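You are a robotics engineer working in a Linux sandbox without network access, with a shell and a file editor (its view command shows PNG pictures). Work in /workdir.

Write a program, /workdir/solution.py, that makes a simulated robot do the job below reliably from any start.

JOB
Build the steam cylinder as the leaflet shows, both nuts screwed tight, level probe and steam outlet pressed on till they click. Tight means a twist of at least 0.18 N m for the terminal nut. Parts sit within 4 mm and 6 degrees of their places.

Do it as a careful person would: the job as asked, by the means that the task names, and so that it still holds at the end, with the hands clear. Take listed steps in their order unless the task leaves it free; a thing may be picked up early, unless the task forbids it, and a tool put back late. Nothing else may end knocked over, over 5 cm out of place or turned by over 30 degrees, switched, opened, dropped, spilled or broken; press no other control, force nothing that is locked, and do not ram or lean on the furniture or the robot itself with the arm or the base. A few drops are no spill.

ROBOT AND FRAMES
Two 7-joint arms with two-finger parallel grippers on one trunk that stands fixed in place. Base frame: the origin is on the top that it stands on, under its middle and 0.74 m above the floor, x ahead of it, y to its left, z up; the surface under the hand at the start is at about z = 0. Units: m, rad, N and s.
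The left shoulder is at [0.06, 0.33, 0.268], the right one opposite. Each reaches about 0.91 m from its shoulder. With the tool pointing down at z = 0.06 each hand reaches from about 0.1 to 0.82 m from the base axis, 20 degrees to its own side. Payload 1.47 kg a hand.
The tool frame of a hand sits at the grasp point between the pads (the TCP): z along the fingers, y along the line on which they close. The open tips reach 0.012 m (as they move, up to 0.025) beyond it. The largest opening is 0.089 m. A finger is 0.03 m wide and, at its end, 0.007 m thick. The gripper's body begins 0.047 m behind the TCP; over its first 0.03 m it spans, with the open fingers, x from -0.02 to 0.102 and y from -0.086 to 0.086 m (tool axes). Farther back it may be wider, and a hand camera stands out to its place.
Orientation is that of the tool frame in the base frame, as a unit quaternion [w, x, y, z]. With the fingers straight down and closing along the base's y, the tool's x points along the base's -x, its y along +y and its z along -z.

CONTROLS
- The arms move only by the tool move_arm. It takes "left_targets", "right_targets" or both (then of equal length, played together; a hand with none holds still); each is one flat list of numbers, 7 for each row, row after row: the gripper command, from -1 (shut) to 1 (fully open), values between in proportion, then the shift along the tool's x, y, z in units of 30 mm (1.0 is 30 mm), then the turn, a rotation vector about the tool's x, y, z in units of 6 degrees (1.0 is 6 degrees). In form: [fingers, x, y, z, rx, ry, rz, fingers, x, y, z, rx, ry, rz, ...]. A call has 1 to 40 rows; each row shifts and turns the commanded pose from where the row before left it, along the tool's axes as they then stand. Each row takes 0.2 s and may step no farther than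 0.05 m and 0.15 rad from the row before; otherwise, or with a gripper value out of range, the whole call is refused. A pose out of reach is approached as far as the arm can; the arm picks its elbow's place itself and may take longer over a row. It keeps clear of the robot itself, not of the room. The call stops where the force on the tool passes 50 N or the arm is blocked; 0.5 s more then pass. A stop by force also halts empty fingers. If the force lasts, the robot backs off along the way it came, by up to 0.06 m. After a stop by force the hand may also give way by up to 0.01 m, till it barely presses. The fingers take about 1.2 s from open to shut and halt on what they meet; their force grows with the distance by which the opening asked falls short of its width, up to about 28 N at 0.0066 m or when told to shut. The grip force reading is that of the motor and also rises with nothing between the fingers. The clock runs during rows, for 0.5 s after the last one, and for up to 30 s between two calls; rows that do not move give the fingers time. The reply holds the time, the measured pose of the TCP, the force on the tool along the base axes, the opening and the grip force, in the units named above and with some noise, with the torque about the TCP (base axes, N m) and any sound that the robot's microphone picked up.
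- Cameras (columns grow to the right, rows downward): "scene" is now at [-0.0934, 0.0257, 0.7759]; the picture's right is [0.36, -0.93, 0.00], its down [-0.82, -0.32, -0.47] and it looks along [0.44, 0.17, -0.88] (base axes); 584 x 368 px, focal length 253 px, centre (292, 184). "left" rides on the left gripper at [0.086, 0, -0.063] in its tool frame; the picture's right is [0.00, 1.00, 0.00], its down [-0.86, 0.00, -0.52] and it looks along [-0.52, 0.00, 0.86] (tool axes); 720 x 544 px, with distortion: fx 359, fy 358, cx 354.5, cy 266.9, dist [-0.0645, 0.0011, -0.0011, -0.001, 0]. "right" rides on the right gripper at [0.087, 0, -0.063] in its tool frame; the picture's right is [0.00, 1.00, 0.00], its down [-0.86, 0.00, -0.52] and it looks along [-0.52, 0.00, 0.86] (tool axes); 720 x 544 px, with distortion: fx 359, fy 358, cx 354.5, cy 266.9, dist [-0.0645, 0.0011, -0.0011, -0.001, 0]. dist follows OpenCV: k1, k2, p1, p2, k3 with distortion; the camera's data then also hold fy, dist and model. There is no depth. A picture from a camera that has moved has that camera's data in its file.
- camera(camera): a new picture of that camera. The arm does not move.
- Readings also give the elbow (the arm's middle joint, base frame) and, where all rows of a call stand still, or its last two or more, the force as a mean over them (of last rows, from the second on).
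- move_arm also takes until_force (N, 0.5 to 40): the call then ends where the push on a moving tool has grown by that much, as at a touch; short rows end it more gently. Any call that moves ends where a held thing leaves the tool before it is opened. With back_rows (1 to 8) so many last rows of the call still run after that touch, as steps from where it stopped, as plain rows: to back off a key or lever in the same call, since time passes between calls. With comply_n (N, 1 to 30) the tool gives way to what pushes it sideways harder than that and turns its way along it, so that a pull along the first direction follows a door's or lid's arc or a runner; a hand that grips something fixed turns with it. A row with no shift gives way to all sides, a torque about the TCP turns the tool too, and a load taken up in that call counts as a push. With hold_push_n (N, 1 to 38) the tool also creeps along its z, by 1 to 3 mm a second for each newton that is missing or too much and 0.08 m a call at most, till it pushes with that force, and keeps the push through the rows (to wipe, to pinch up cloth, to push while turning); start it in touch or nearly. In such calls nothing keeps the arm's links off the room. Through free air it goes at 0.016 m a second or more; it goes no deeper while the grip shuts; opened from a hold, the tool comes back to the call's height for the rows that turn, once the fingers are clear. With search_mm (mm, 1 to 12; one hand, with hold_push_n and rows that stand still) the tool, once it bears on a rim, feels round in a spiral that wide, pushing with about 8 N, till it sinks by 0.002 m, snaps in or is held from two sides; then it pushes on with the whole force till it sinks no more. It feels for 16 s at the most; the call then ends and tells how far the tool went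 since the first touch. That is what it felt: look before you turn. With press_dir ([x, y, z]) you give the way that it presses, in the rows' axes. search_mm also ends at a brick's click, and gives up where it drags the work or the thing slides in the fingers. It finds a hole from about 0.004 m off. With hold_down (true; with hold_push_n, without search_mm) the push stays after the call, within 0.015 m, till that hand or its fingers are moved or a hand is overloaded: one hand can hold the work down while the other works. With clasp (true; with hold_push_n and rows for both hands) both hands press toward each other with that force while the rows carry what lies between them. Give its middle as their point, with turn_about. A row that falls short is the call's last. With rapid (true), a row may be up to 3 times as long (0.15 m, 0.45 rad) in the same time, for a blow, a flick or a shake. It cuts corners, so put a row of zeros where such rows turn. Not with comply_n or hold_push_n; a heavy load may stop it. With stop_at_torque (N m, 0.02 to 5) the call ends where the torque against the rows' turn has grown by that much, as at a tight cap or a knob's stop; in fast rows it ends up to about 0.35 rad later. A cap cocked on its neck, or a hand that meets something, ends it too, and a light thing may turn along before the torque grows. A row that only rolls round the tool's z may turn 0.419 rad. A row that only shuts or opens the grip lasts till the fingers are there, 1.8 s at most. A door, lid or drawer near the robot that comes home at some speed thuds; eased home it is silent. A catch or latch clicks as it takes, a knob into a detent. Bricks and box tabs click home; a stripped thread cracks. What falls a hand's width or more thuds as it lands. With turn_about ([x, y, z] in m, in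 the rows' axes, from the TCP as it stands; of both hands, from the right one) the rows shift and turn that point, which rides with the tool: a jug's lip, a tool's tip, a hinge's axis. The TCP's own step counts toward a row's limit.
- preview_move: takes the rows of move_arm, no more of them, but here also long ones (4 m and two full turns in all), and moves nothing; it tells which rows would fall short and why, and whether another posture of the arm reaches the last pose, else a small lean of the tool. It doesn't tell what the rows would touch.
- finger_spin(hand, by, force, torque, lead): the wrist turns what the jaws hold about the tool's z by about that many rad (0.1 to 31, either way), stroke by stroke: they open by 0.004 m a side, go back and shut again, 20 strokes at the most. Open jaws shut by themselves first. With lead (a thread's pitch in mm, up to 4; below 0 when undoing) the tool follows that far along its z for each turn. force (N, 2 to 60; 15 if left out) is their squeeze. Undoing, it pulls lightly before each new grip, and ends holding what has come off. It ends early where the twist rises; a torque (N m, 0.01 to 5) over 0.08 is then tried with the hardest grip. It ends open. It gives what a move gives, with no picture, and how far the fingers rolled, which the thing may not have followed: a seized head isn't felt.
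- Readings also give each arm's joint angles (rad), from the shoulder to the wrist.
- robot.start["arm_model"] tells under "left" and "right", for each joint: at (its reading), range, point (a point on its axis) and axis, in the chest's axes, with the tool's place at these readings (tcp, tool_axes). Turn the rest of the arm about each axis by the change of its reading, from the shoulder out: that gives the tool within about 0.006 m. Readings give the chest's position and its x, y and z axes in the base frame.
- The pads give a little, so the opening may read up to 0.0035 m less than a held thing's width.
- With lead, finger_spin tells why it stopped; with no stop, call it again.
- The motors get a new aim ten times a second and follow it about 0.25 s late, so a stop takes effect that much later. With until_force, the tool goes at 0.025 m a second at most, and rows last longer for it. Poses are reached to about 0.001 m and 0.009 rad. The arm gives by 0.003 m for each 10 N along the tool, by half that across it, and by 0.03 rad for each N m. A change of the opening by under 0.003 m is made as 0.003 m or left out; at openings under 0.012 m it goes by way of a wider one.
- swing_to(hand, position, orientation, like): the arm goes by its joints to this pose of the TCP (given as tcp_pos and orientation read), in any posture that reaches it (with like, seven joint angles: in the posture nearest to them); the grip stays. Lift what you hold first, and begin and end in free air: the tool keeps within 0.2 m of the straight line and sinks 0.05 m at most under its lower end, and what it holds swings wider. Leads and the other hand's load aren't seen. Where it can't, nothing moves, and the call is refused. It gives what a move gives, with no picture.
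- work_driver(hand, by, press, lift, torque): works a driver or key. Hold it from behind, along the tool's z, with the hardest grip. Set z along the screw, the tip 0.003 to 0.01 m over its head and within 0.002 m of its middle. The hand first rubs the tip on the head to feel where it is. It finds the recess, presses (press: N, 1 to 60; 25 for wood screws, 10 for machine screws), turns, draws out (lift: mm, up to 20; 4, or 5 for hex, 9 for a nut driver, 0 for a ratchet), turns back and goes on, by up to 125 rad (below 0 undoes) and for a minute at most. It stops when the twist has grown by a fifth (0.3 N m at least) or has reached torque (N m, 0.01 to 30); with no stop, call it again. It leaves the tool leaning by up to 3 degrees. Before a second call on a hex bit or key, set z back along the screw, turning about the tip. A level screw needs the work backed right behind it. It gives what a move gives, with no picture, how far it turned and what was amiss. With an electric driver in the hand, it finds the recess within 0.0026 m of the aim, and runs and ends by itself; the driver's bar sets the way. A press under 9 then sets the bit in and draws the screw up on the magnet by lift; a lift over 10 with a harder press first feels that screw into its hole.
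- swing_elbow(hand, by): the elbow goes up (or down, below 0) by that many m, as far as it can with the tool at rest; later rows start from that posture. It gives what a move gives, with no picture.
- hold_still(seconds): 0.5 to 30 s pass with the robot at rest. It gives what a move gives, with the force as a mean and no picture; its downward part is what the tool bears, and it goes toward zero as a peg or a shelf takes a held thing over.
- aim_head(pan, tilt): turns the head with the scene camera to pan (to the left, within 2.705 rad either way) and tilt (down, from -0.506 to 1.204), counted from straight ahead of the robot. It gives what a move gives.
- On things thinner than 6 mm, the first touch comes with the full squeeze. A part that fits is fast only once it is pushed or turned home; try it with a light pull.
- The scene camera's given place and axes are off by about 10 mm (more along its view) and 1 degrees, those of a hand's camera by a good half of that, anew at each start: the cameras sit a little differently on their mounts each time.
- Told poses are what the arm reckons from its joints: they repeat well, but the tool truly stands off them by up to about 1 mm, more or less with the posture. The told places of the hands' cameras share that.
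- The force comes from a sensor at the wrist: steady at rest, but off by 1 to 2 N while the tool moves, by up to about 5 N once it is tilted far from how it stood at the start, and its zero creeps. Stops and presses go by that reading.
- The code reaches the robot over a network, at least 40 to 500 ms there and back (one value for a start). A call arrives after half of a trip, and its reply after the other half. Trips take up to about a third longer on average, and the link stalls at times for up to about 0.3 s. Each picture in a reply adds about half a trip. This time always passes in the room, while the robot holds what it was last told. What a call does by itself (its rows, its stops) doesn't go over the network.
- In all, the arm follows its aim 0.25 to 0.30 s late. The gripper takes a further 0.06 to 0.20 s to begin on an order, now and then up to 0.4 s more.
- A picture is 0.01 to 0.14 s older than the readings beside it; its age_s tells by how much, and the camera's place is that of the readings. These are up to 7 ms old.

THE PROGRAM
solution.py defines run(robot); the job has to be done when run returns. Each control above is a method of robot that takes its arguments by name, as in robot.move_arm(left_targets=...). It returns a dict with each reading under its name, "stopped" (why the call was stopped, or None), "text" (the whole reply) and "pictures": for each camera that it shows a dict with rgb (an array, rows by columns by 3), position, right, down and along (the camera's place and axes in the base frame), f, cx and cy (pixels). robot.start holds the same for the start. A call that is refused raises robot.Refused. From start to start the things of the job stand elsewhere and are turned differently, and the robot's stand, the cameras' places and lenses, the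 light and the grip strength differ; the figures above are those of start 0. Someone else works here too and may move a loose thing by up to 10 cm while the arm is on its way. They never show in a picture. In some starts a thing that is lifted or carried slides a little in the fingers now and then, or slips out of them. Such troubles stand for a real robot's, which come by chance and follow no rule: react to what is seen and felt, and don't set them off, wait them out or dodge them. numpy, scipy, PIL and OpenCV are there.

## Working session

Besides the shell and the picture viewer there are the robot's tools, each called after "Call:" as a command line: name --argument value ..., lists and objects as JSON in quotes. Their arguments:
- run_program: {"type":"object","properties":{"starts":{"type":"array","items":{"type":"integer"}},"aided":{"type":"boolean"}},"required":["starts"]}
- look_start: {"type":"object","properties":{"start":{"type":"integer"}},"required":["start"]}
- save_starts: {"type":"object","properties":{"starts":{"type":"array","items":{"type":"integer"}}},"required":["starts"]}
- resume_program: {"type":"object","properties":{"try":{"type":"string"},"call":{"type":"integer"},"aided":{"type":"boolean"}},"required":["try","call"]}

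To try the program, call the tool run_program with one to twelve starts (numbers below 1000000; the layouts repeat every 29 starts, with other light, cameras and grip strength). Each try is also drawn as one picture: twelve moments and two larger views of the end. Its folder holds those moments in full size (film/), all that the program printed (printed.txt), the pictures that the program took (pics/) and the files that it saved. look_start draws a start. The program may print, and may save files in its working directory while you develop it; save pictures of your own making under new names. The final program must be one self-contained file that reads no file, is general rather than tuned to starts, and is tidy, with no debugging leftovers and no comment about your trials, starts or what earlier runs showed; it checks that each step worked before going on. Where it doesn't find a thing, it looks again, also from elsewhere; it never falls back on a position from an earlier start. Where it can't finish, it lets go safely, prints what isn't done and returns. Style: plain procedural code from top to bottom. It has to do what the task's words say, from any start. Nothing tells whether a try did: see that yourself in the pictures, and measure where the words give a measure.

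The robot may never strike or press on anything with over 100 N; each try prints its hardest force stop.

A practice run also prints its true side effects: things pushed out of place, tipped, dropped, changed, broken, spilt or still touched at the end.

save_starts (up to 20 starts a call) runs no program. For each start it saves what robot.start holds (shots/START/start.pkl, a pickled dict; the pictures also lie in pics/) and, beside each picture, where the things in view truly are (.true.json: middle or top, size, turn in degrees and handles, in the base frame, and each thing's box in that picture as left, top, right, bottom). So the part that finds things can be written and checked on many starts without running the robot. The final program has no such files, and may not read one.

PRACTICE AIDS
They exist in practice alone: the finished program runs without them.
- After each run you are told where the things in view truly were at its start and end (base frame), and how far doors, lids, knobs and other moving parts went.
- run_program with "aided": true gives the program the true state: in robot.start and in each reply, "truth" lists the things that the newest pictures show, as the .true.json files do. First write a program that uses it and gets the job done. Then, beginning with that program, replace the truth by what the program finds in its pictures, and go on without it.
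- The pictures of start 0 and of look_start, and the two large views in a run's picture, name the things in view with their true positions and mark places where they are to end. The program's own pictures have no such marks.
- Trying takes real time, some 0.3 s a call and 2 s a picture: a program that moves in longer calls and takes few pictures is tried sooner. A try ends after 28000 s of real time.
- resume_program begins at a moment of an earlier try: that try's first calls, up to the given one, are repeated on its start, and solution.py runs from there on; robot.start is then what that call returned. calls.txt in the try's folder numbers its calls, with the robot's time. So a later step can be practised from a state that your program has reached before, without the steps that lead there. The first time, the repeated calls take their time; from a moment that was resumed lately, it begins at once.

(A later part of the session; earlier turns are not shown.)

```bash
cd /workdir; ls; cmp solution.py final_052.py && echo same; ls src; wc -l src/*; diff -r src src_052 | head -400
```

```text
__pycache__
a.txt
a0.txt
allmock.out
allmock.sh
allmock_048.out
b.txt
b0.txt
build.py
cal.pkl
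calL0.npy
chk.py
cov.py
dev.py
dev2.py
devinj.py
devinj2.py
devinj3.py
devk.py
devres.py
e.tmp.py
e1.py
e2.py
e3.py
e4.py
e5.py
e6.py
e7.py
e8.py
e9.py
ed.py
final.py
final_042.py
final_048.py
final_052.py
fits_false.pkl
fits_true.pkl
gs.py
hang_031.230.pkl
hang_032.33.pkl
hang_032.39.pkl
hang_032.44.pkl
loader.py
loader_inj.py
m1.pkl
m1.py
m2.pkl
m2.py
mc.py
mc2.py
meas.py
mkres.sh
mock.py
mont.py
o.png
o052.png
odd.pkl
off.py
p261.pkl
p283.pkl
pics
pm.py
q283.pkl
reg.pkl
reg.py
rp.py
runs
shots
solution.py
src
src_021
src_023
src_026
src_027
src_028
src_029
src_031
src_033
src_037
src_041
src_042
src_048
src_052
st.pkl
st.txt
st261.pkl
st265.pkl
st30.pkl
st33.pkl
st36.pkl
st39.pkl
st40.pkl
st44.pkl
st45.pkl
st54.pkl
start0
t1.py
t10.py
t100.py
t101.py
t102.py
t103.py
t104.py
t105.py
t106.py
t107.py
t11.py
t110.py
t111.py
t112.py
t113.py
t114.py
t115.py
t116.py
t117.py
t118.py
t119.py
t12.py
t120.py
t121.py
t122.py
t13.py
t14.py
t2.py
t20.py
t21.out
t21.py
t22.py
t23.py
t24.py
t25.py
t26.py
t27.py
t28.py
t29.py
t3.py
t30.py
t31.py
t32.py
t33.py
t34.py
t35.py
t36.py
t37.py
t38.py
t39.py
t4.py
t40.py
t41.py
t42.py
t43.py
t44.py
t45.py
t46.py
t47.py
t48.pkl
t48.py
t49.py
t5.py
t50.py
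t51.py
t52.py
t53.py
t54.py
t55.py
t56.py
t57.py
t58.py
t59.py
t6.py
t60.py
t61.py
t62.py
t63.py
t64.py
t65.py
t66.py
t67.py
t68.py
t69.py
t7.py
t70.py
t71.py
t72.py
t73.py
t74.py
t75.py
t76.py
t77.py
t78.py
t79.py
t8.py
t80.py
t81.py
t82.py
t83.py
t8h.py
t9.py
t90.py
t91.py
t92.py
t93.py
t93_0.pkl
t93_1.pkl
t94.py
t95.py
t96.py
t97.py
t98.py
t99.py
t_ik.py
tab.py
tidy1.py
v
v1.png
v2.png
same
a_head.py
b_motion.py
c_solids.py
d_kit.py
e_vision.py
f_find.py
g_plan.py
h_move.py
i_handle.py
j_build.py
   97 src/a_head.py
  156 src/b_motion.py
  107 src/c_solids.py
   93 src/d_kit.py
  159 src/e_vision.py
  359 src/f_find.py
  324 src/g_plan.py
  249 src/h_move.py
  150 src/i_handle.py
  237 src/j_build.py
 1931 total
diff -r src/d_kit.py src_052/d_kit.py
18c18
<     + [box(34 * x, 76 * x, 34 * y, 76 * y, 12, 22, edges=False) for x, y in product((-1, 1), (-1, 1))],
---
>     + [box(-80, 80, -80, 80, 12, 20, edges=False)],
diff -r src/f_find.py src_052/f_find.py
13,16d12
< # The places that are searched, in the board's frame.
< CELL = 0.0025
< GRID = np.dstack(np.meshgrid(np.arange(-0.33, 0.385, CELL), np.arange(-0.445, 0.445, CELL)))
< 
223,247d218
< def ground(table_level, board_level, lid_level):
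<     """The search grid's points at these heights over the table, the board and the cylinder."""
<     on_board = (abs(GRID) < SOLIDS["board"][0]["size"][:2]).all(axis=-1)
<     points = apply(SCENE["board"], np.dstack([GRID, np.where(on_board, board_level, table_level)]).reshape(-1, 3))
<     points[np.linalg.norm(points[:, :2] - SCENE["shell"][:2, 3], axis=1) < 0.078, 2] = lid_level
<     return points
< 
< 
< def mean_round(values, inner, outer, way=(0, 0)):
<     """For each point of the grid the mean of the values in a ring round it, or in its part that lies this way."""
<     steps = np.arange(-int(outer / CELL), int(outer / CELL) + 1) * CELL
<     radius, ahead = np.hypot(steps, steps[:, None]), way[0] * steps + way[1] * steps[:, None]
<     ring = (radius >= inner) & (radius <= outer) & (ahead >= 0.9 * radius * np.linalg.norm(way))
<     return cv2.filter2D(values.reshape(GRID.shape[:2]).astype(float), -1, ring / ring.sum()).ravel()
< 
< 
< def peaks(points, strength, count, apart):
<     """The strongest points, no two of them nearer than apart."""
<     found = []
<     while len(found) < count and strength.max() > 0.06:
<         found.append(points[np.argmax(strength)])
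<         strength = np.where(np.linalg.norm(points - found[-1], axis=1) < apart, 0, strength)
<     return found
< 
< 
250c221,224
<     points, (inner, outer) = ground(0.024, 0.024, LID_TOP + 0.007), PATCHES[kind]
---
>     cell = 0.0025
>     x, y = np.meshgrid(np.arange(-0.33, 0.385, cell), np.arange(-0.445, 0.445, cell))
>     points = apply(SCENE["board"], np.c_[x.ravel(), y.ravel(), np.full(x.size, 0.024)])
>     points[np.linalg.norm(points[:, :2] - SCENE["shell"][:2, 3], axis=1) < 0.078, 2] = LID_TOP + 0.007
255,269c229,238
<     strength = mean_round(votes, inner, outer) - 0.7 * mean_round(votes, 1.3 * outer, 1.8 * outer)
<     return peaks(points, strength, count, 2 * outer)
< 
< 
< def dark_spots(views, count):
<     """The places where something like a washer is darker than what is round it; the table has much the same colour."""
<     points, total, seen = ground(0.004, BOARD_TOP + 0.004, LID_TOP + 0.004), 0, 0.3
<     for view in views:
<         pixels, shown = project(view, points), in_sight(view, points, [(SOLIDS["shell"], SCENE["shell"])])
<         light = np.log(sample(view["image"], pixels).mean(axis=1) + 1)
<         sides = np.sort([mean_round(light, 0.0145, 0.02, way) for way in TURNS[::3, :2, 0]], axis=0)
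<         contrast = np.clip(2 * (sides[2] - mean_round(light, 0.004, 0.0105)), 0, 1)
<         total = total + shown * contrast * mean_round(coloured(view, "washer", pixels), 0.004, 0.0105)
<         seen = seen + shown
<     return peaks(points, total / seen, count, 0.024)
---
>     inner, outer = PATCHES[kind]
>     steps = np.arange(-int(1.6 * outer / cell), int(1.6 * outer / cell) + 1) * cell
>     radius = np.hypot(steps, steps[:, None])
>     inside, around = (radius >= inner) & (radius <= outer), radius > 1.3 * outer
>     strength = cv2.filter2D(votes.reshape(x.shape), -1, inside / inside.sum() - 0.7 * around / around.sum()).ravel()
>     found = []
>     while len(found) < count and strength.max() > 0.06:
>         found.append(points[np.argmax(strength)])
>         strength[np.linalg.norm(points - found[-1], axis=1) < 2 * outer] = 0
>     return found
303,304d271
<     if kind == "washer":
<         yield from fits_at(dark_spots(views, count + 5), 0.012)
diff -r src/g_plan.py src_052/g_plan.py
53d52
< SLANT = shift(z=-0.05)                    # from here the fingertips go in along their own line
81c80
< def obstacles(*without, from_above=True):
---
> def obstacles(*without):
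83c82
<     fixed = SURROUNDINGS + UNDER_RIM * (from_above and not any(map(is_hooked, without)))
---
>     fixed = SURROUNDINGS if any(map(is_hooked, without)) else SURROUNDINGS + UNDER_RIM
281,289c280,286
< def ways_out(part):
<     """The directions and distances in which the part can slide or roll, those first that lead to the most open place."""
<     kind, pose, ways = part["kind"], part["pose"], []
<     body, room = part_shape(kind), obstacles(part)
<     apart = [other for other in obstacles(part, from_above=False)
<              if is_clear(body, shift(z=0.003) @ pose, [other], -0.003)]
<     for way in (about_z(heading(pose[:3, 2])) @ TURNS[::6] if rolls(pose) else TURNS[::2])[:, :3, 0]:
<         ends = [shift(*(way * distance)) @ pose for distance in np.arange(0.01, 0.085, 0.01)]
<         free = list(takewhile(lambda end: is_clear(body, shift(z=0.003) @ end, apart, -0.002), ends))
---
> def ways_out(kind, pose, room):
>     """The directions in which the part is free to slide or roll, those first that lead to the most open place."""
>     ways, body = [], part_shape(kind)
>     apart = [other for other in room if is_clear(body, shift(z=0.003) @ pose, [other], -0.002)]
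>     for way in (about_z(heading(pose[:3, 2])) @ TURNS[6::12] if rolls(pose) else TURNS[::3])[:, :3, 0]:
>         ends = [shift(*(way * distance)) @ pose for distance in np.arange(0.01, 0.065, 0.01)]
>         free = list(takewhile(lambda end: is_clear(body, shift(z=0.003) @ end, apart, 0), ends))
291c288
<             openness = sum(can_take(grasp, room, TIGHT) for grasp in grasps(kind, free[-1])[:400:5])
---
>             openness = sum(can_take(grasp, room, ROOMY) for grasp in grasps(kind, free[-1])[:240:3])
296,307c293
< def fingertips_on(point, way, rolling):
<     """Poses in which the lower edge of the shut fingertips lies on the point, the most upright first.
< 
<     A part that rolls needs their full width, so then they trail behind that edge as they go this way.
<     """
<     yaws, spins = ((180,), (0, 180)) if rolling else ((180, 135, 225, 90, 270), (0, 180, 90, 270))
<     for lean, yaw, spin in product((0, 15, 30, 45), yaws, spins):
<         edge = shift(-0.007 if spin % 180 else -0.015, 0, -finger_reach(0))
<         yield lean, hand_pose(point, heading(way) + yaw, lean) @ edge @ about_z(spin)
< 
< 
< def drags(part):
---
> def drags(kind, pose, room):
309,310d294
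<     kind, pose, shut = part["kind"], part["pose"], hand_shape(0)
<     room, slant_room = obstacles(part), obstacles(part, from_above=False)
313,324c297,306
<     for (way, distance), crown in product(ways_out(part), crowns):
<         stroke, rolling = way * min(distance, 0.04), rolls(pose) and abs(way @ pose[:3, 2]) < 0.5
<         lag = stroke / 2 * rolling
<         for lean, start in fingertips_on(crown + 0.005 * way, way, rolling):
<             end = shift(*stroke[:2], -np.linalg.norm(lag) * np.tan(np.radians(lean))) @ start
<             low = [shift(z=-0.002) @ tool for tool in poses_between(start, end, 0.02)]
<             high = [tool @ SLANT for tool in (start, end)]
<             if (all(is_clear(shut, tool, slant_room, TIGHT) for tool in low)
<                     and all(is_clear(shut, tool, room, ROOMY) for tool in high)):
<                 for hand in sorted(HANDS, key=lambda hand: strain(hand, start)):
<                     if all(in_reach(hand, tool, shut["points"], room) for tool in low + high):
<                         yield hand, start, shift(*stroke) @ start, shift(*(stroke - lag)) @ pose
---
>     ways, shut = ways_out(kind, pose, room), hand_shape(0)
>     for (way, distance), lean, crown, side, hand in product(ways, (0, 15, 30, 45), crowns, (-1, 1), HANDS):
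>         corner = hand_pose(crown + 0.005 * way, heading(way) + 90 + 90 * side, side * lean)
>         start = corner @ shift(-0.015 * side, 0, -finger_reach(0))
>         stroke = way * min(distance, 0.04)
>         lag = stroke / 2 * rolls(pose)
>         end = shift(*stroke[:2], -np.linalg.norm(lag) * np.tan(np.radians(lean))) @ start
>         if all(is_clear(shut, shift(z=-0.002) @ tool, room, TIGHT) and in_reach(hand, tool, shut["points"], room)
>                for tool in poses_between(start, end, 0.02)):
>             yield hand, start, shift(*stroke) @ start, shift(*(stroke - lag)) @ pose
diff -r src/i_handle.py src_052/i_handle.py
129,132c129,131
<     for hand, start, end, pose in islice(drags(part), 4):
<         if approach(hand, start @ SLANT, 0) and reachable(hand, start) and reachable(hand, end):
<             glide(hand, start @ shift(z=-0.01), 5)
<             if not creep(hand, start @ shift(z=0.008), 2, 0.002):
---
>     for hand, start, end, pose in islice(drags(kind, part["pose"], obstacles(part)), 4):
>         if approach(hand, shift(z=0.02) @ start, 0) and reachable(hand, start) and reachable(hand, end):
>             if not creep(hand, shift(z=-0.008) @ start, 2, 0.002):
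136c135
<             move(hand, AIM[hand] @ SLANT, 0.005)
---
>             move(hand, shift(z=0.02) @ AIM[hand], 0.005)
diff -r src/j_build.py src_052/j_build.py
35,36d34
<     if HELD[hand]["kind"] == "gasket":  # it is let go just over the rim, which a finger may touch first
<         return gets_below(level + 0.007)
```

```bash
cd /workdir; cat src/a_head.py src/b_motion.py src/c_solids.py src/d_kit.py
```

```text
"""Builds the steam cylinder from its kit, in the order of the leaflet.

Lengths are in metres and poses are 4 x 4 matrices in the base frame. Every part is
described by a few tubes and boxes; these serve both to measure its pose from the
edges in the hand cameras' pictures and to keep the grippers clear of it.
"""
from contextlib import suppress
from functools import lru_cache
from itertools import accumulate, islice, product, takewhile

import cv2
import numpy as np
from scipy.ndimage import map_coordinates
from scipy.spatial import KDTree
from scipy.spatial.transform import Rotation

HANDS = ("left", "right")
UP = np.array([0.0, 0.0, 1.0])
FULL_OPENING = 0.0889

ROBOT = {}    # the robot, its arm model and its newest readings
AIM = {}      # commanded pose of each hand
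OPENING = {}  # commanded opening of each hand
CLICKS = []   # when the microphone heard something snap home


class Trouble(Exception):
    """A step did not go as planned."""


# ---------------------------------------------------------------- poses

def shift(x=0.0, y=0.0, z=0.0):
    pose = np.eye(4)
    pose[:3, 3] = x, y, z
    return pose


def turn(vector):
    pose = np.eye(4)
    pose[:3, :3] = cv2.Rodrigues(np.array(vector, float))[0]
    return pose


def nudge(values):
    """The pose for three shifts and three turns, or a pose for each row of such values."""
    values = np.array(values, float)
    pose = np.tile(np.eye(4), values.shape[:-1] + (1, 1))
    pose[..., :3, :3], pose[..., :3, 3] = Rotation.from_rotvec(values[..., 3:6]).as_matrix(), values[..., :3]
    return pose


def about_z(degrees):
    return turn([0, 0, np.radians(degrees)])


def about_y(degrees):
    return turn([0, np.radians(degrees), 0])


def turn_vector(matrix):
    return cv2.Rodrigues(matrix[:3, :3])[0].ravel()


def inverse(pose):
    return np.linalg.inv(pose)


def apply(pose, points):
    return (pose[:3, :3] @ np.transpose(points)).T + pose[:3, 3]


def unit(vectors):
    return vectors / np.maximum(np.linalg.norm(vectors, axis=-1, keepdims=True), 1e-12)


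def heading(vector):
    return np.degrees(np.arctan2(vector[1], vector[0]))


def tilt(pose):
    return np.degrees(np.arccos(np.clip(pose[2, 2], -1, 1)))


def wrapped(degrees, period=360):
    return (degrees + period / 2) % period - period / 2


def is_near(pose, other, distance, degrees):
    return (np.linalg.norm(pose[:3, 3] - other[:3, 3]) < distance
            and np.linalg.norm(turn_vector(inverse(pose) @ other)) < np.radians(degrees))


def hand_pose(point, yaw, lean=0.0):
    """Fingers down at point, the camera looking towards yaw; lean swings the fingers that way."""
    return shift(*point) @ about_z(yaw) @ about_y(180 - lean)


# ---------------------------------------------------------------- arms

def call(control, **arguments):
    reply = getattr(ROBOT["robot"], control)(**arguments)
    ROBOT["now"].update(reply)
    if any(line.startswith("heard") and "snap" in line for line in reply["text"].splitlines()):
        CLICKS.append(reply["time_s"])
    return reply


def other_hand(hand):
    return HANDS[1 - HANDS.index(hand)]


def reading(hand, name):
    return ROBOT["now"][hand + "_" + name]


def tool_pose(hand):
    w, x, y, z = reading(hand, "orientation")
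    pose = shift(*reading(hand, "tcp_pos"))
    pose[:3, :3] = Rotation.from_quat([x, y, z, w]).as_matrix()
    return pose


def arm_model(told):
    """The arm in the base frame, with each joint as a twist matrix."""
    model = {key: np.array(value, float) for key, value in told.items()}
    model["point"] += ROBOT["now"]["chest position"]
    model["tool"] = shift(*(model["tcp"] + ROBOT["now"]["chest position"]))
    model["tool"][:3, :3] = model["tool_axes"].T
    model["twists"] = np.zeros((7, 4, 4))
    model["twists"][:, :3, :3] = np.cross(np.eye(3), model["axis"][:, None])
    model["twists"][:, :3, 3] = np.cross(model["point"], model["axis"])
    return model


def arm_chain(model, joints):
    """For each link the pose that takes it from where the model has it to where these angles put it."""
    change, twists = (joints - model["at"])[:, None, None], model["twists"]
    steps = np.eye(4) + np.sin(change) * twists + (1 - np.cos(change)) * twists @ twists
    return np.array(list(accumulate(steps, np.matmul)))


def solve_arm(model, goal, elbow):
    """Joint angles that put the tool at goal with the third joint at elbow, or None."""
    outward = apply(goal, [0, 0, -0.2]) - model["point"][0]
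    joints = np.array([np.radians(heading(outward)) * model["axis"][0, 2], 0.2, elbow, 1.6, 0, 1.3, 0])
    moving = [0, 1, 3, 4, 5, 6]
    for count in range(20):
        links = arm_chain(model, joints)
        tool, twists = links[6] @ model["tool"], links @ model["twists"] @ inverse(links)
        axes = twists[:, [2, 0, 1], [1, 2, 0]]
        error = np.concatenate([goal[:3, 3] - tool[:3, 3], 0.3 * turn_vector(goal @ inverse(tool))])
        if count == 0:
            joints[6] = error[3:] @ axes[6] / 0.3
        elif np.linalg.norm(error) < 3e-4:
            return wrapped(joints, 2 * np.pi)
        else:
            jacobian = np.hstack([(twists @ tool[:, 3])[:, :3], 0.3 * axes])[moving]
            step = np.linalg.solve(jacobian @ jacobian.T + 2e-5 * np.eye(6), jacobian @ error)
            joints[moving] += step * min(1, 0.5 / max(abs(step).max(), 1e-9))
    return None


def posture(hand, goal):
    """Joint angles that reach goal with the elbow up and well inside the limits, or None."""
    model = ROBOT["arms"][hand]
    for elbow in (0, 0.5, -0.5):
        joints = solve_arm(model, goal, elbow)
        if joints is None or joints[3] < 0.55:
            return None
        lowest, highest = model["range"].T
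        if (joints > lowest + 0.08).all() and (joints < highest - 0.08).all() and joints[5] > 0.2:
            return joints
    return None


def poses_between(start, goal, step):
    """Poses along the straight way, both ends included, at most step apart."""
    way, spin = goal[:3, 3] - start[:3, 3], turn_vector(inverse(start) @ goal)
    count = int(np.clip(np.ceil(max(np.linalg.norm(way) / step, np.linalg.norm(spin) / 0.13)), 1, 40))
    return [shift(*(way * share)) @ start @ turn(spin * share) for share in np.linspace(0, 1, count + 1)]


def rows_to(hand, goal, step):
    """The arguments for move_arm that take the hand straight to goal."""
    poses, rows = poses_between(AIM[hand], goal, step), []
    command = np.clip(2 * OPENING[hand] / FULL_OPENING - 1, -1, 1)
    for before, after in zip(poses, poses[1:]):
        change = inverse(before) @ after
        rows += [command, *change[:3, 3] / 0.03, *turn_vector(change) / np.radians(6)]
    return {hand + "_targets": [float(value) for value in rows]}


def reachable(hand, goal):
    return "every row is in reach" in ROBOT["robot"].preview_move(**rows_to(hand, goal, 0.04))["text"]


def move(hand, goal, step=0.03, **options):
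    """Moves in a straight line. With options, a stop is left for the caller to judge."""
    start = AIM[hand]
    reply = call("move_arm", **rows_to(hand, goal, step), **options)
    reached = tool_pose(hand)
    short = "out of reach" in reply["text"]
    if reply["stopped"] and "until_force" in options and not short:
        way = unit(goal[:3, 3] - start[:3, 3])
        AIM[hand] = shift(*(way * (way @ (reached[:3, 3] - goal[:3, 3])))) @ goal
    elif reply["stopped"] or short or "hold_push_n" in options:
        AIM[hand] = reached
    else:
        AIM[hand] = goal
    if short or (reply["stopped"] and not options):
        raise Trouble("the %s hand was stopped: %s" % (hand, reply["stopped"] or "out of reach"))
    return reply


def settle(hand, goal, tip=(0, 0, 0)):
    """Trims away what the joints' friction leaves between the tool's point tip and its place at goal."""
    for _ in range(3):
        error = apply(goal, tip) - apply(tool_pose(hand), tip)
        if np.linalg.norm(error[:2]) < 0.0003:
            break
        move(hand, shift(*(0.7 * error[:2])) @ AIM[hand])


def jaws(hand, opening):
    OPENING[hand] = opening
    move(hand, AIM[hand])
    return reading(hand, "gripper_width")


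def swing(hand, goal):
    """Goes by the joints to goal, through free air. False if the arm cannot take that pose."""
    joints = posture(hand, goal)
    if joints is None:
        return False
    x, y, z, w = Rotation.from_matrix(goal[:3, :3]).as_quat().tolist()
    try:
        reply = call("swing_to", hand=hand, position=goal[:3, 3].tolist(), orientation=[w, x, y, z],
                     like=joints.tolist())
    except ROBOT["robot"].Refused:
        return False
    AIM[hand] = tool_pose(hand) if reply["stopped"] else goal
    if reply["stopped"]:
        raise Trouble("the %s hand was stopped: %s" % (hand, reply["stopped"]))
    return True


def connect(robot):
    ROBOT.update(robot=robot, now=dict(robot.start), arms={})
    for hand in HANDS:
        ROBOT["arms"][hand] = arm_model(robot.start["arm_model"][hand])
        AIM[hand] = tool_pose(hand)
        OPENING[hand] = reading(hand, "gripper_width")

# ---------------------------------------------------------------- solids

def tube(radius, bottom, top, hole=0, x=0, y=0, edges=True, name=None):
    """An upright tube, given in mm. Without edges it only hides and blocks."""
    return {"round": True, "edges": edges, "name": name, "centre": np.array([x, y, (bottom + top) / 2]) / 1000,
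            "size": np.array([radius, radius, (top - bottom) / 2]) / 1000, "hole": hole / 1000}


def box(x0, x1, y0, y1, z0, z1, edges=True, name=None):
    """A box, given in mm."""
    low, high = np.array([x0, y0, z0]) / 1000, np.array([x1, y1, z1]) / 1000
    return {"round": False, "edges": edges, "name": name, "centre": (low + high) / 2, "size": abs(high - low) / 2}


def placed(solid, pose):
    """The solid moved to a pose that is upright and turned by a multiple of a right angle."""
    return dict(solid, centre=apply(pose, solid["centre"]), size=abs(pose[:3, :3]).round() @ solid["size"])


def top_of(solid):
    return solid["centre"][2] + solid["size"][2]


def distance_to(solid, points):
    """Distance of points from a solid; below zero inside it."""
    local = points - solid["centre"]
    if solid["round"]:
        radial = np.hypot(local[:, 0], local[:, 1])
        side = radial - solid["size"][0]
        if solid["hole"]:
            side = np.maximum(side, solid["hole"] - radial)
        beyond = np.array([side, abs(local[:, 2]) - solid["size"][2]]).T
    else:
        beyond = abs(local) - solid["size"]
    return np.linalg.norm(np.maximum(beyond, 0), axis=1) + np.minimum(beyond.max(axis=1), 0)


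def hidden_by(solid, points, eye):
    """Which of the points the solid hides from the eye."""
    local, ray = points - solid["centre"], eye - points + 1e-9
    size = solid["size"] - 0.00015
    near, far = (-size - local) / ray, (size - local) / ray
    first, last = np.maximum(np.minimum(near, far).max(axis=1), 0), np.minimum(np.maximum(near, far).min(axis=1), 1)
    if not solid["round"] or not (first < last).any():
        return first < last
    square = (ray[:, :2] ** 2).sum(axis=1)
    closest = -(local[:, :2] * ray[:, :2]).sum(axis=1) / square
    miss = (local[:, :2] ** 2).sum(axis=1) / square - closest ** 2
    outer = np.sqrt(np.maximum(size[0] ** 2 / square - miss, 0))
    inner = np.sqrt(np.maximum((solid["hole"] + 0.00015) ** 2 / square - miss, 0)) * (solid["hole"] > 0)
    first, last = np.maximum(first, closest - outer), np.minimum(last, closest + outer)
    return (first < last) & ((first < closest - inner) | (last > closest + inner))


def edges_of(solid, spacing, eye=None):
    """Points along a solid's edges and their directions, with a tube's outline as seen from eye."""
    size, curves = solid["size"], []

    def line(centre, axis):
        count = int(np.clip(2 * size[axis] / spacing, 1, 60))
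        direction = np.tile(np.eye(3)[axis], (count, 1))
        curves.append((centre + direction * size[axis] * ((2 * np.arange(count) + 1) / count - 1)[:, None], direction))

    if solid["round"]:
        for radius in filter(None, (size[0], solid["hole"])):
            angle = np.linspace(0, 2 * np.pi, int(np.clip(6.3 * radius / spacing, 8, 100)), endpoint=False)
            spoke = np.c_[np.cos(angle), np.sin(angle), 0 * angle]
            along = np.c_[-spoke[:, 1], spoke[:, 0], 0 * angle]
            curves += [(radius * spoke + side * size[2] * UP, along) for side in (-1, 1)]
        if eye is None:
            angles = np.linspace(0, 2 * np.pi, int(np.clip(6.3 * size[0] / spacing, 4, 40)), endpoint=False)
        else:
            towards = eye - solid["centre"]
            spread = np.arccos(min(1, size[0] / max(np.hypot(*towards[:2]), 1e-9)))
            angles = np.radians(heading(towards)) + np.array([-spread, spread] if spread else [])
        for angle in angles:
            line(size[0] * np.array([np.cos(angle), np.sin(angle), 0]), 2)
    else:
        for axis in range(3):
            for signs in ((0, -1, -1), (0, -1, 1), (0, 1, -1), (0, 1, 1)):
                line(size * np.roll(signs, axis), axis)
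    points, directions = map(np.vstack, zip(*curves))
    return points + solid["centre"], directions


def finger_reach(opening):
    """How far the fingertips stand beyond the TCP; they move on an arc."""
    return np.sqrt(0.055 ** 2 - (opening / 2 - 0.009) ** 2) - 0.03004


def fingers(opening, closing_to=None):
    """Both fingers in the tool's frame; with closing_to, the room that they sweep."""
    narrow = opening if closing_to is None else closing_to
    inner, outer, tip = 500 * narrow, 500 * opening, 1000 * finger_reach(narrow)
    solids = []
    for side in (-1, 1):
        solids += [box(-15, 15, side * inner, side * (outer + 7), tip - 10, tip),
                   box(-15, 15, side * inner, side * (outer + 13), tip - 44, tip - 10),
                   box(-15, 15, side * (inner + 2), side * (outer + 26), tip - 56, tip - 44),
                   box(-15, 15, side * (inner + 2), side * (outer + 47), -92, tip - 56)]
    return solids


HAND_BODY = [box(-25, 25, -53, 53, -80, -44), box(-37, 37, -53, 53, -150, -80), box(-54, -30, -16, 16, -120, -78),
             box(66, 104, -16, 16, -98, -53), box(30, 66, -8, 8, -125, -78), tube(54, -178, -150), tube(42, -290, -178)]


# ---------------------------------------------------------------- the kit

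BOARD_TOP, PLATES_TOP, LID_TOP = 0.012, 0.111, 0.148
ON_CYLINDER = 0.125  # a part with its middle above this lies on the cylinder

# Where the board's holders bear parts; these places are searched first.
HOLDERS = {"electrode": ((0.075, -0.162, 0.11), (0.075, -0.227, 0.11)),
           "washer": ((-0.035, -0.16, 0.024), (-0.035, -0.22, 0.024))}

# Solids in mm. The board and the shell count z from the table, each part from its own bottom.
SOLIDS = {
    "board": [box(-170, 170, -420, 420, 0, 12), tube(11, 12, 48, x=-35, y=-290)]
    + [box(33, 117, y - 9.5, y + 9.5, 12, 50) for y in (-162, -227)]
    + [box(-164, -6, y - 5, y + 5, 12, 22) for y in (165, 215)]
    + [box(-146, -114, y - 4, y + 4, 12, 22) for y in (-30, 30)]
    + [tube(7, 12, 21, x=-35, y=y) for y in (-160, -220)]
    + [box(34 * x, 76 * x, 34 * y, 76 * y, 12, 22, edges=False) for x, y in product((-1, 1), (-1, 1))],
    "shell": [tube(80.7, 133, 149, hole=76.1, name="rim"), tube(76.4, 131, 137.4, hole=68),
              tube(18.9, 24, 43.2, hole=15.7, name="socket"),
              box(-34.5, 34.5, 44.1, 56, 24, 53.5, name="slot"), box(-34.5, 34.5, -56, -44.1, 24, 53.5, name="slot"),
              tube(74, 12, 132, hole=67.5, edges=False), tube(68, 12, 24, edges=False)],
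    "leaflet": [box(0, 1, -210, 210, 0, 297), box(1, 170, -210, 210, 0, 297, edges=False)],
    "strainer": [tube(15.1, 2.5, 85.5), tube(6.4, 85.5, 107, name="peg"), tube(13, 0, 2.5, edges=False)],
    "electrode": [tube(6.65, 78.5, 117.2, name="collar"), tube(2.85, 117.2, 159.4, name="stud"),
                  box(-1.1, 1.1, -30, 30, 0, 86.4)],
    "bar": [box(-13, 13, -63, 63, 0, 10)] + [tube(9.4, z, z + 0.1, y=y) for y in (-50, 0, 50) for z in (0, 9.9)],
    "gasket": [tube(75.5, 0, 4.9, hole=68.8)],
    "lid": [tube(75.6, 0, 5.6), tube(12, 5.6, 24, hole=8.8, name="boss"),
            tube(8.9, 5.6, 13.7, hole=4.8, x=-48, name="boss")]
    + [tube(10.8, 5.6, 19.6, hole=3.4, y=y) for y in (-50, 50)],
    "washer": [tube(12, 0, 4.7, hole=3.7)],
    "nut": [tube(12.8, 4, 14, hole=3.1), tube(7.4, 0, 4, hole=3.9)],
    "probe": [tube(8, 34.5, 55.8), tube(2.4, 0.3, 34.5)],
    "outlet": [tube(16.9, 15, 18.5, hole=8.5), tube(16.7, 0, 15, hole=13.2), tube(11.4, 18.5, 45.8, hole=8.5)],
}

PLATE_TOP = box(-1.1, 1.1, -30, 30, 86.3, 86.4)  # the upper edge of an electrode's plate
NUT_COLLAR = tube(7.4, 0, 4)                     # it belongs under the nut

SYMMETRY = {"bar": 180, "electrode": 180, "lid": 360}  # the other parts are round
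FLAT = ("bar", "gasket")                               # their two faces are alike

# Colours against the shell's white, as ranges of log(red / green), log(blue / green) and log(green).
COLOURS = {
    "strainer": [((-2.0, -0.22), (-2.0, -0.15), (-3.0, 0.3))],
    "plate": [((-0.1, 0.1), (-0.08, 0.2), (-2.8, 0.0))],
    "bar": [((0.35, 0.75), (-2.0, -0.33), (-1.3, 0.1))],
    "gasket": [((0.55, 2.0), (-0.45, 0.1), (-2.2, -0.3))],
    "lid": [((-0.07, 0.07), (-0.07, 0.07), (-0.36, 0.6))],
    "washer": [((-0.1, 0.12), (-0.08, 0.2), (-2.8, -0.55))],
    "nut": [((0.05, 0.42), (-1.5, -0.5), (-2.0, 0.6)), ((-0.1, 0.42), (-1.5, -0.15), (0.1, 1.0))],
    "probe": [((0.05, 0.42), (-5.0, -0.75), (-1.6, 0.5))],
    "outlet": [((-0.4, -0.04), (0.03, 0.4), (-3.0, -0.4))],
}

# Inner and outer radius of the patch of colour that a part makes from above.
PATCHES = {"strainer": (0, 0.018), "plate": (0, 0.035), "bar": (0, 0.05), "gasket": (0.066, 0.078), "lid": (0, 0.072),
           "washer": (0, 0.012), "nut": (0, 0.012), "probe": (0, 0.01), "outlet": (0, 0.018)}
SPANS = {"strainer": 0.03, "electrode": 0.065, "bar": 0.02}  # how far the part's middle can be from the patch's

# How a part can lie, as tilt and the step in which to try headings; then the tilts it takes across an edge.
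RESTS = {
    "strainer": (((0, 360), (90, 6)), ()),
    "electrode": (((86, 5),), ()),
    "bar": (((0, 5), (90, 5)), ()),
    "gasket": (((0, 360),), ()),
    "lid": (((0, 6),), ()),
    "washer": (((0, 360), (90, 15)), ()),
    "nut": (((0, 360), (180, 360), (90, 20)), ((62, 20), (118, 20), (25, 30), (155, 30))),
    "probe": (((90, 10),), ((77, 10), (103, 10))),
    "outlet": (((101, 12), (0, 360), (180, 360)), ((77, 12), (125, 12))),
}


# The leaflet's order: each part with the place of its bottom in the cylinder's frame, in mm, and its turn.
STEPS = [("strainer", 0, 0, 24, 0), ("electrode", 0, 50, 24, 90), ("electrode", 0, -50, 24, 90), ("bar", 0, 0, 112, 0),
         ("gasket", 0, 0, 137, 0), ("lid", 0, 0, 142, 0), ("washer", 0, 50, 162, 0), ("washer", 0, -50, 162, 0),
         ("nut", 0, 50, 167, 0), ("nut", 0, -50, 167, 0), ("probe", -48, 0, 122, 0), ("outlet", 0, 0, 150, 0)]

# How high above its place a part is let go.
LET_GO = {"gasket": 0.0115, "nut": 0.006, "probe": 0.023, "outlet": 0.001}

# How high above its first guide a part is held for a last look, where it can slide far in the fingers.
HOVER = {"electrode": 0.036}

# What a part has to find on its way down, from the top.
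GUIDES = {"strainer": ("socket",), "electrode": ("slot",), "bar": ("stud", "collar", "peg"), "gasket": ("rim",),
          "lid": ("stud", "rim"), "washer": ("stud",), "nut": ("stud",), "probe": ("boss",), "outlet": ("boss",)}

PINS = ("stud", "collar", "peg")  # these may lean

NUT_WIDTH, PITCH, TIGHT_TORQUE = 0.0256, 0.001, 0.25
```

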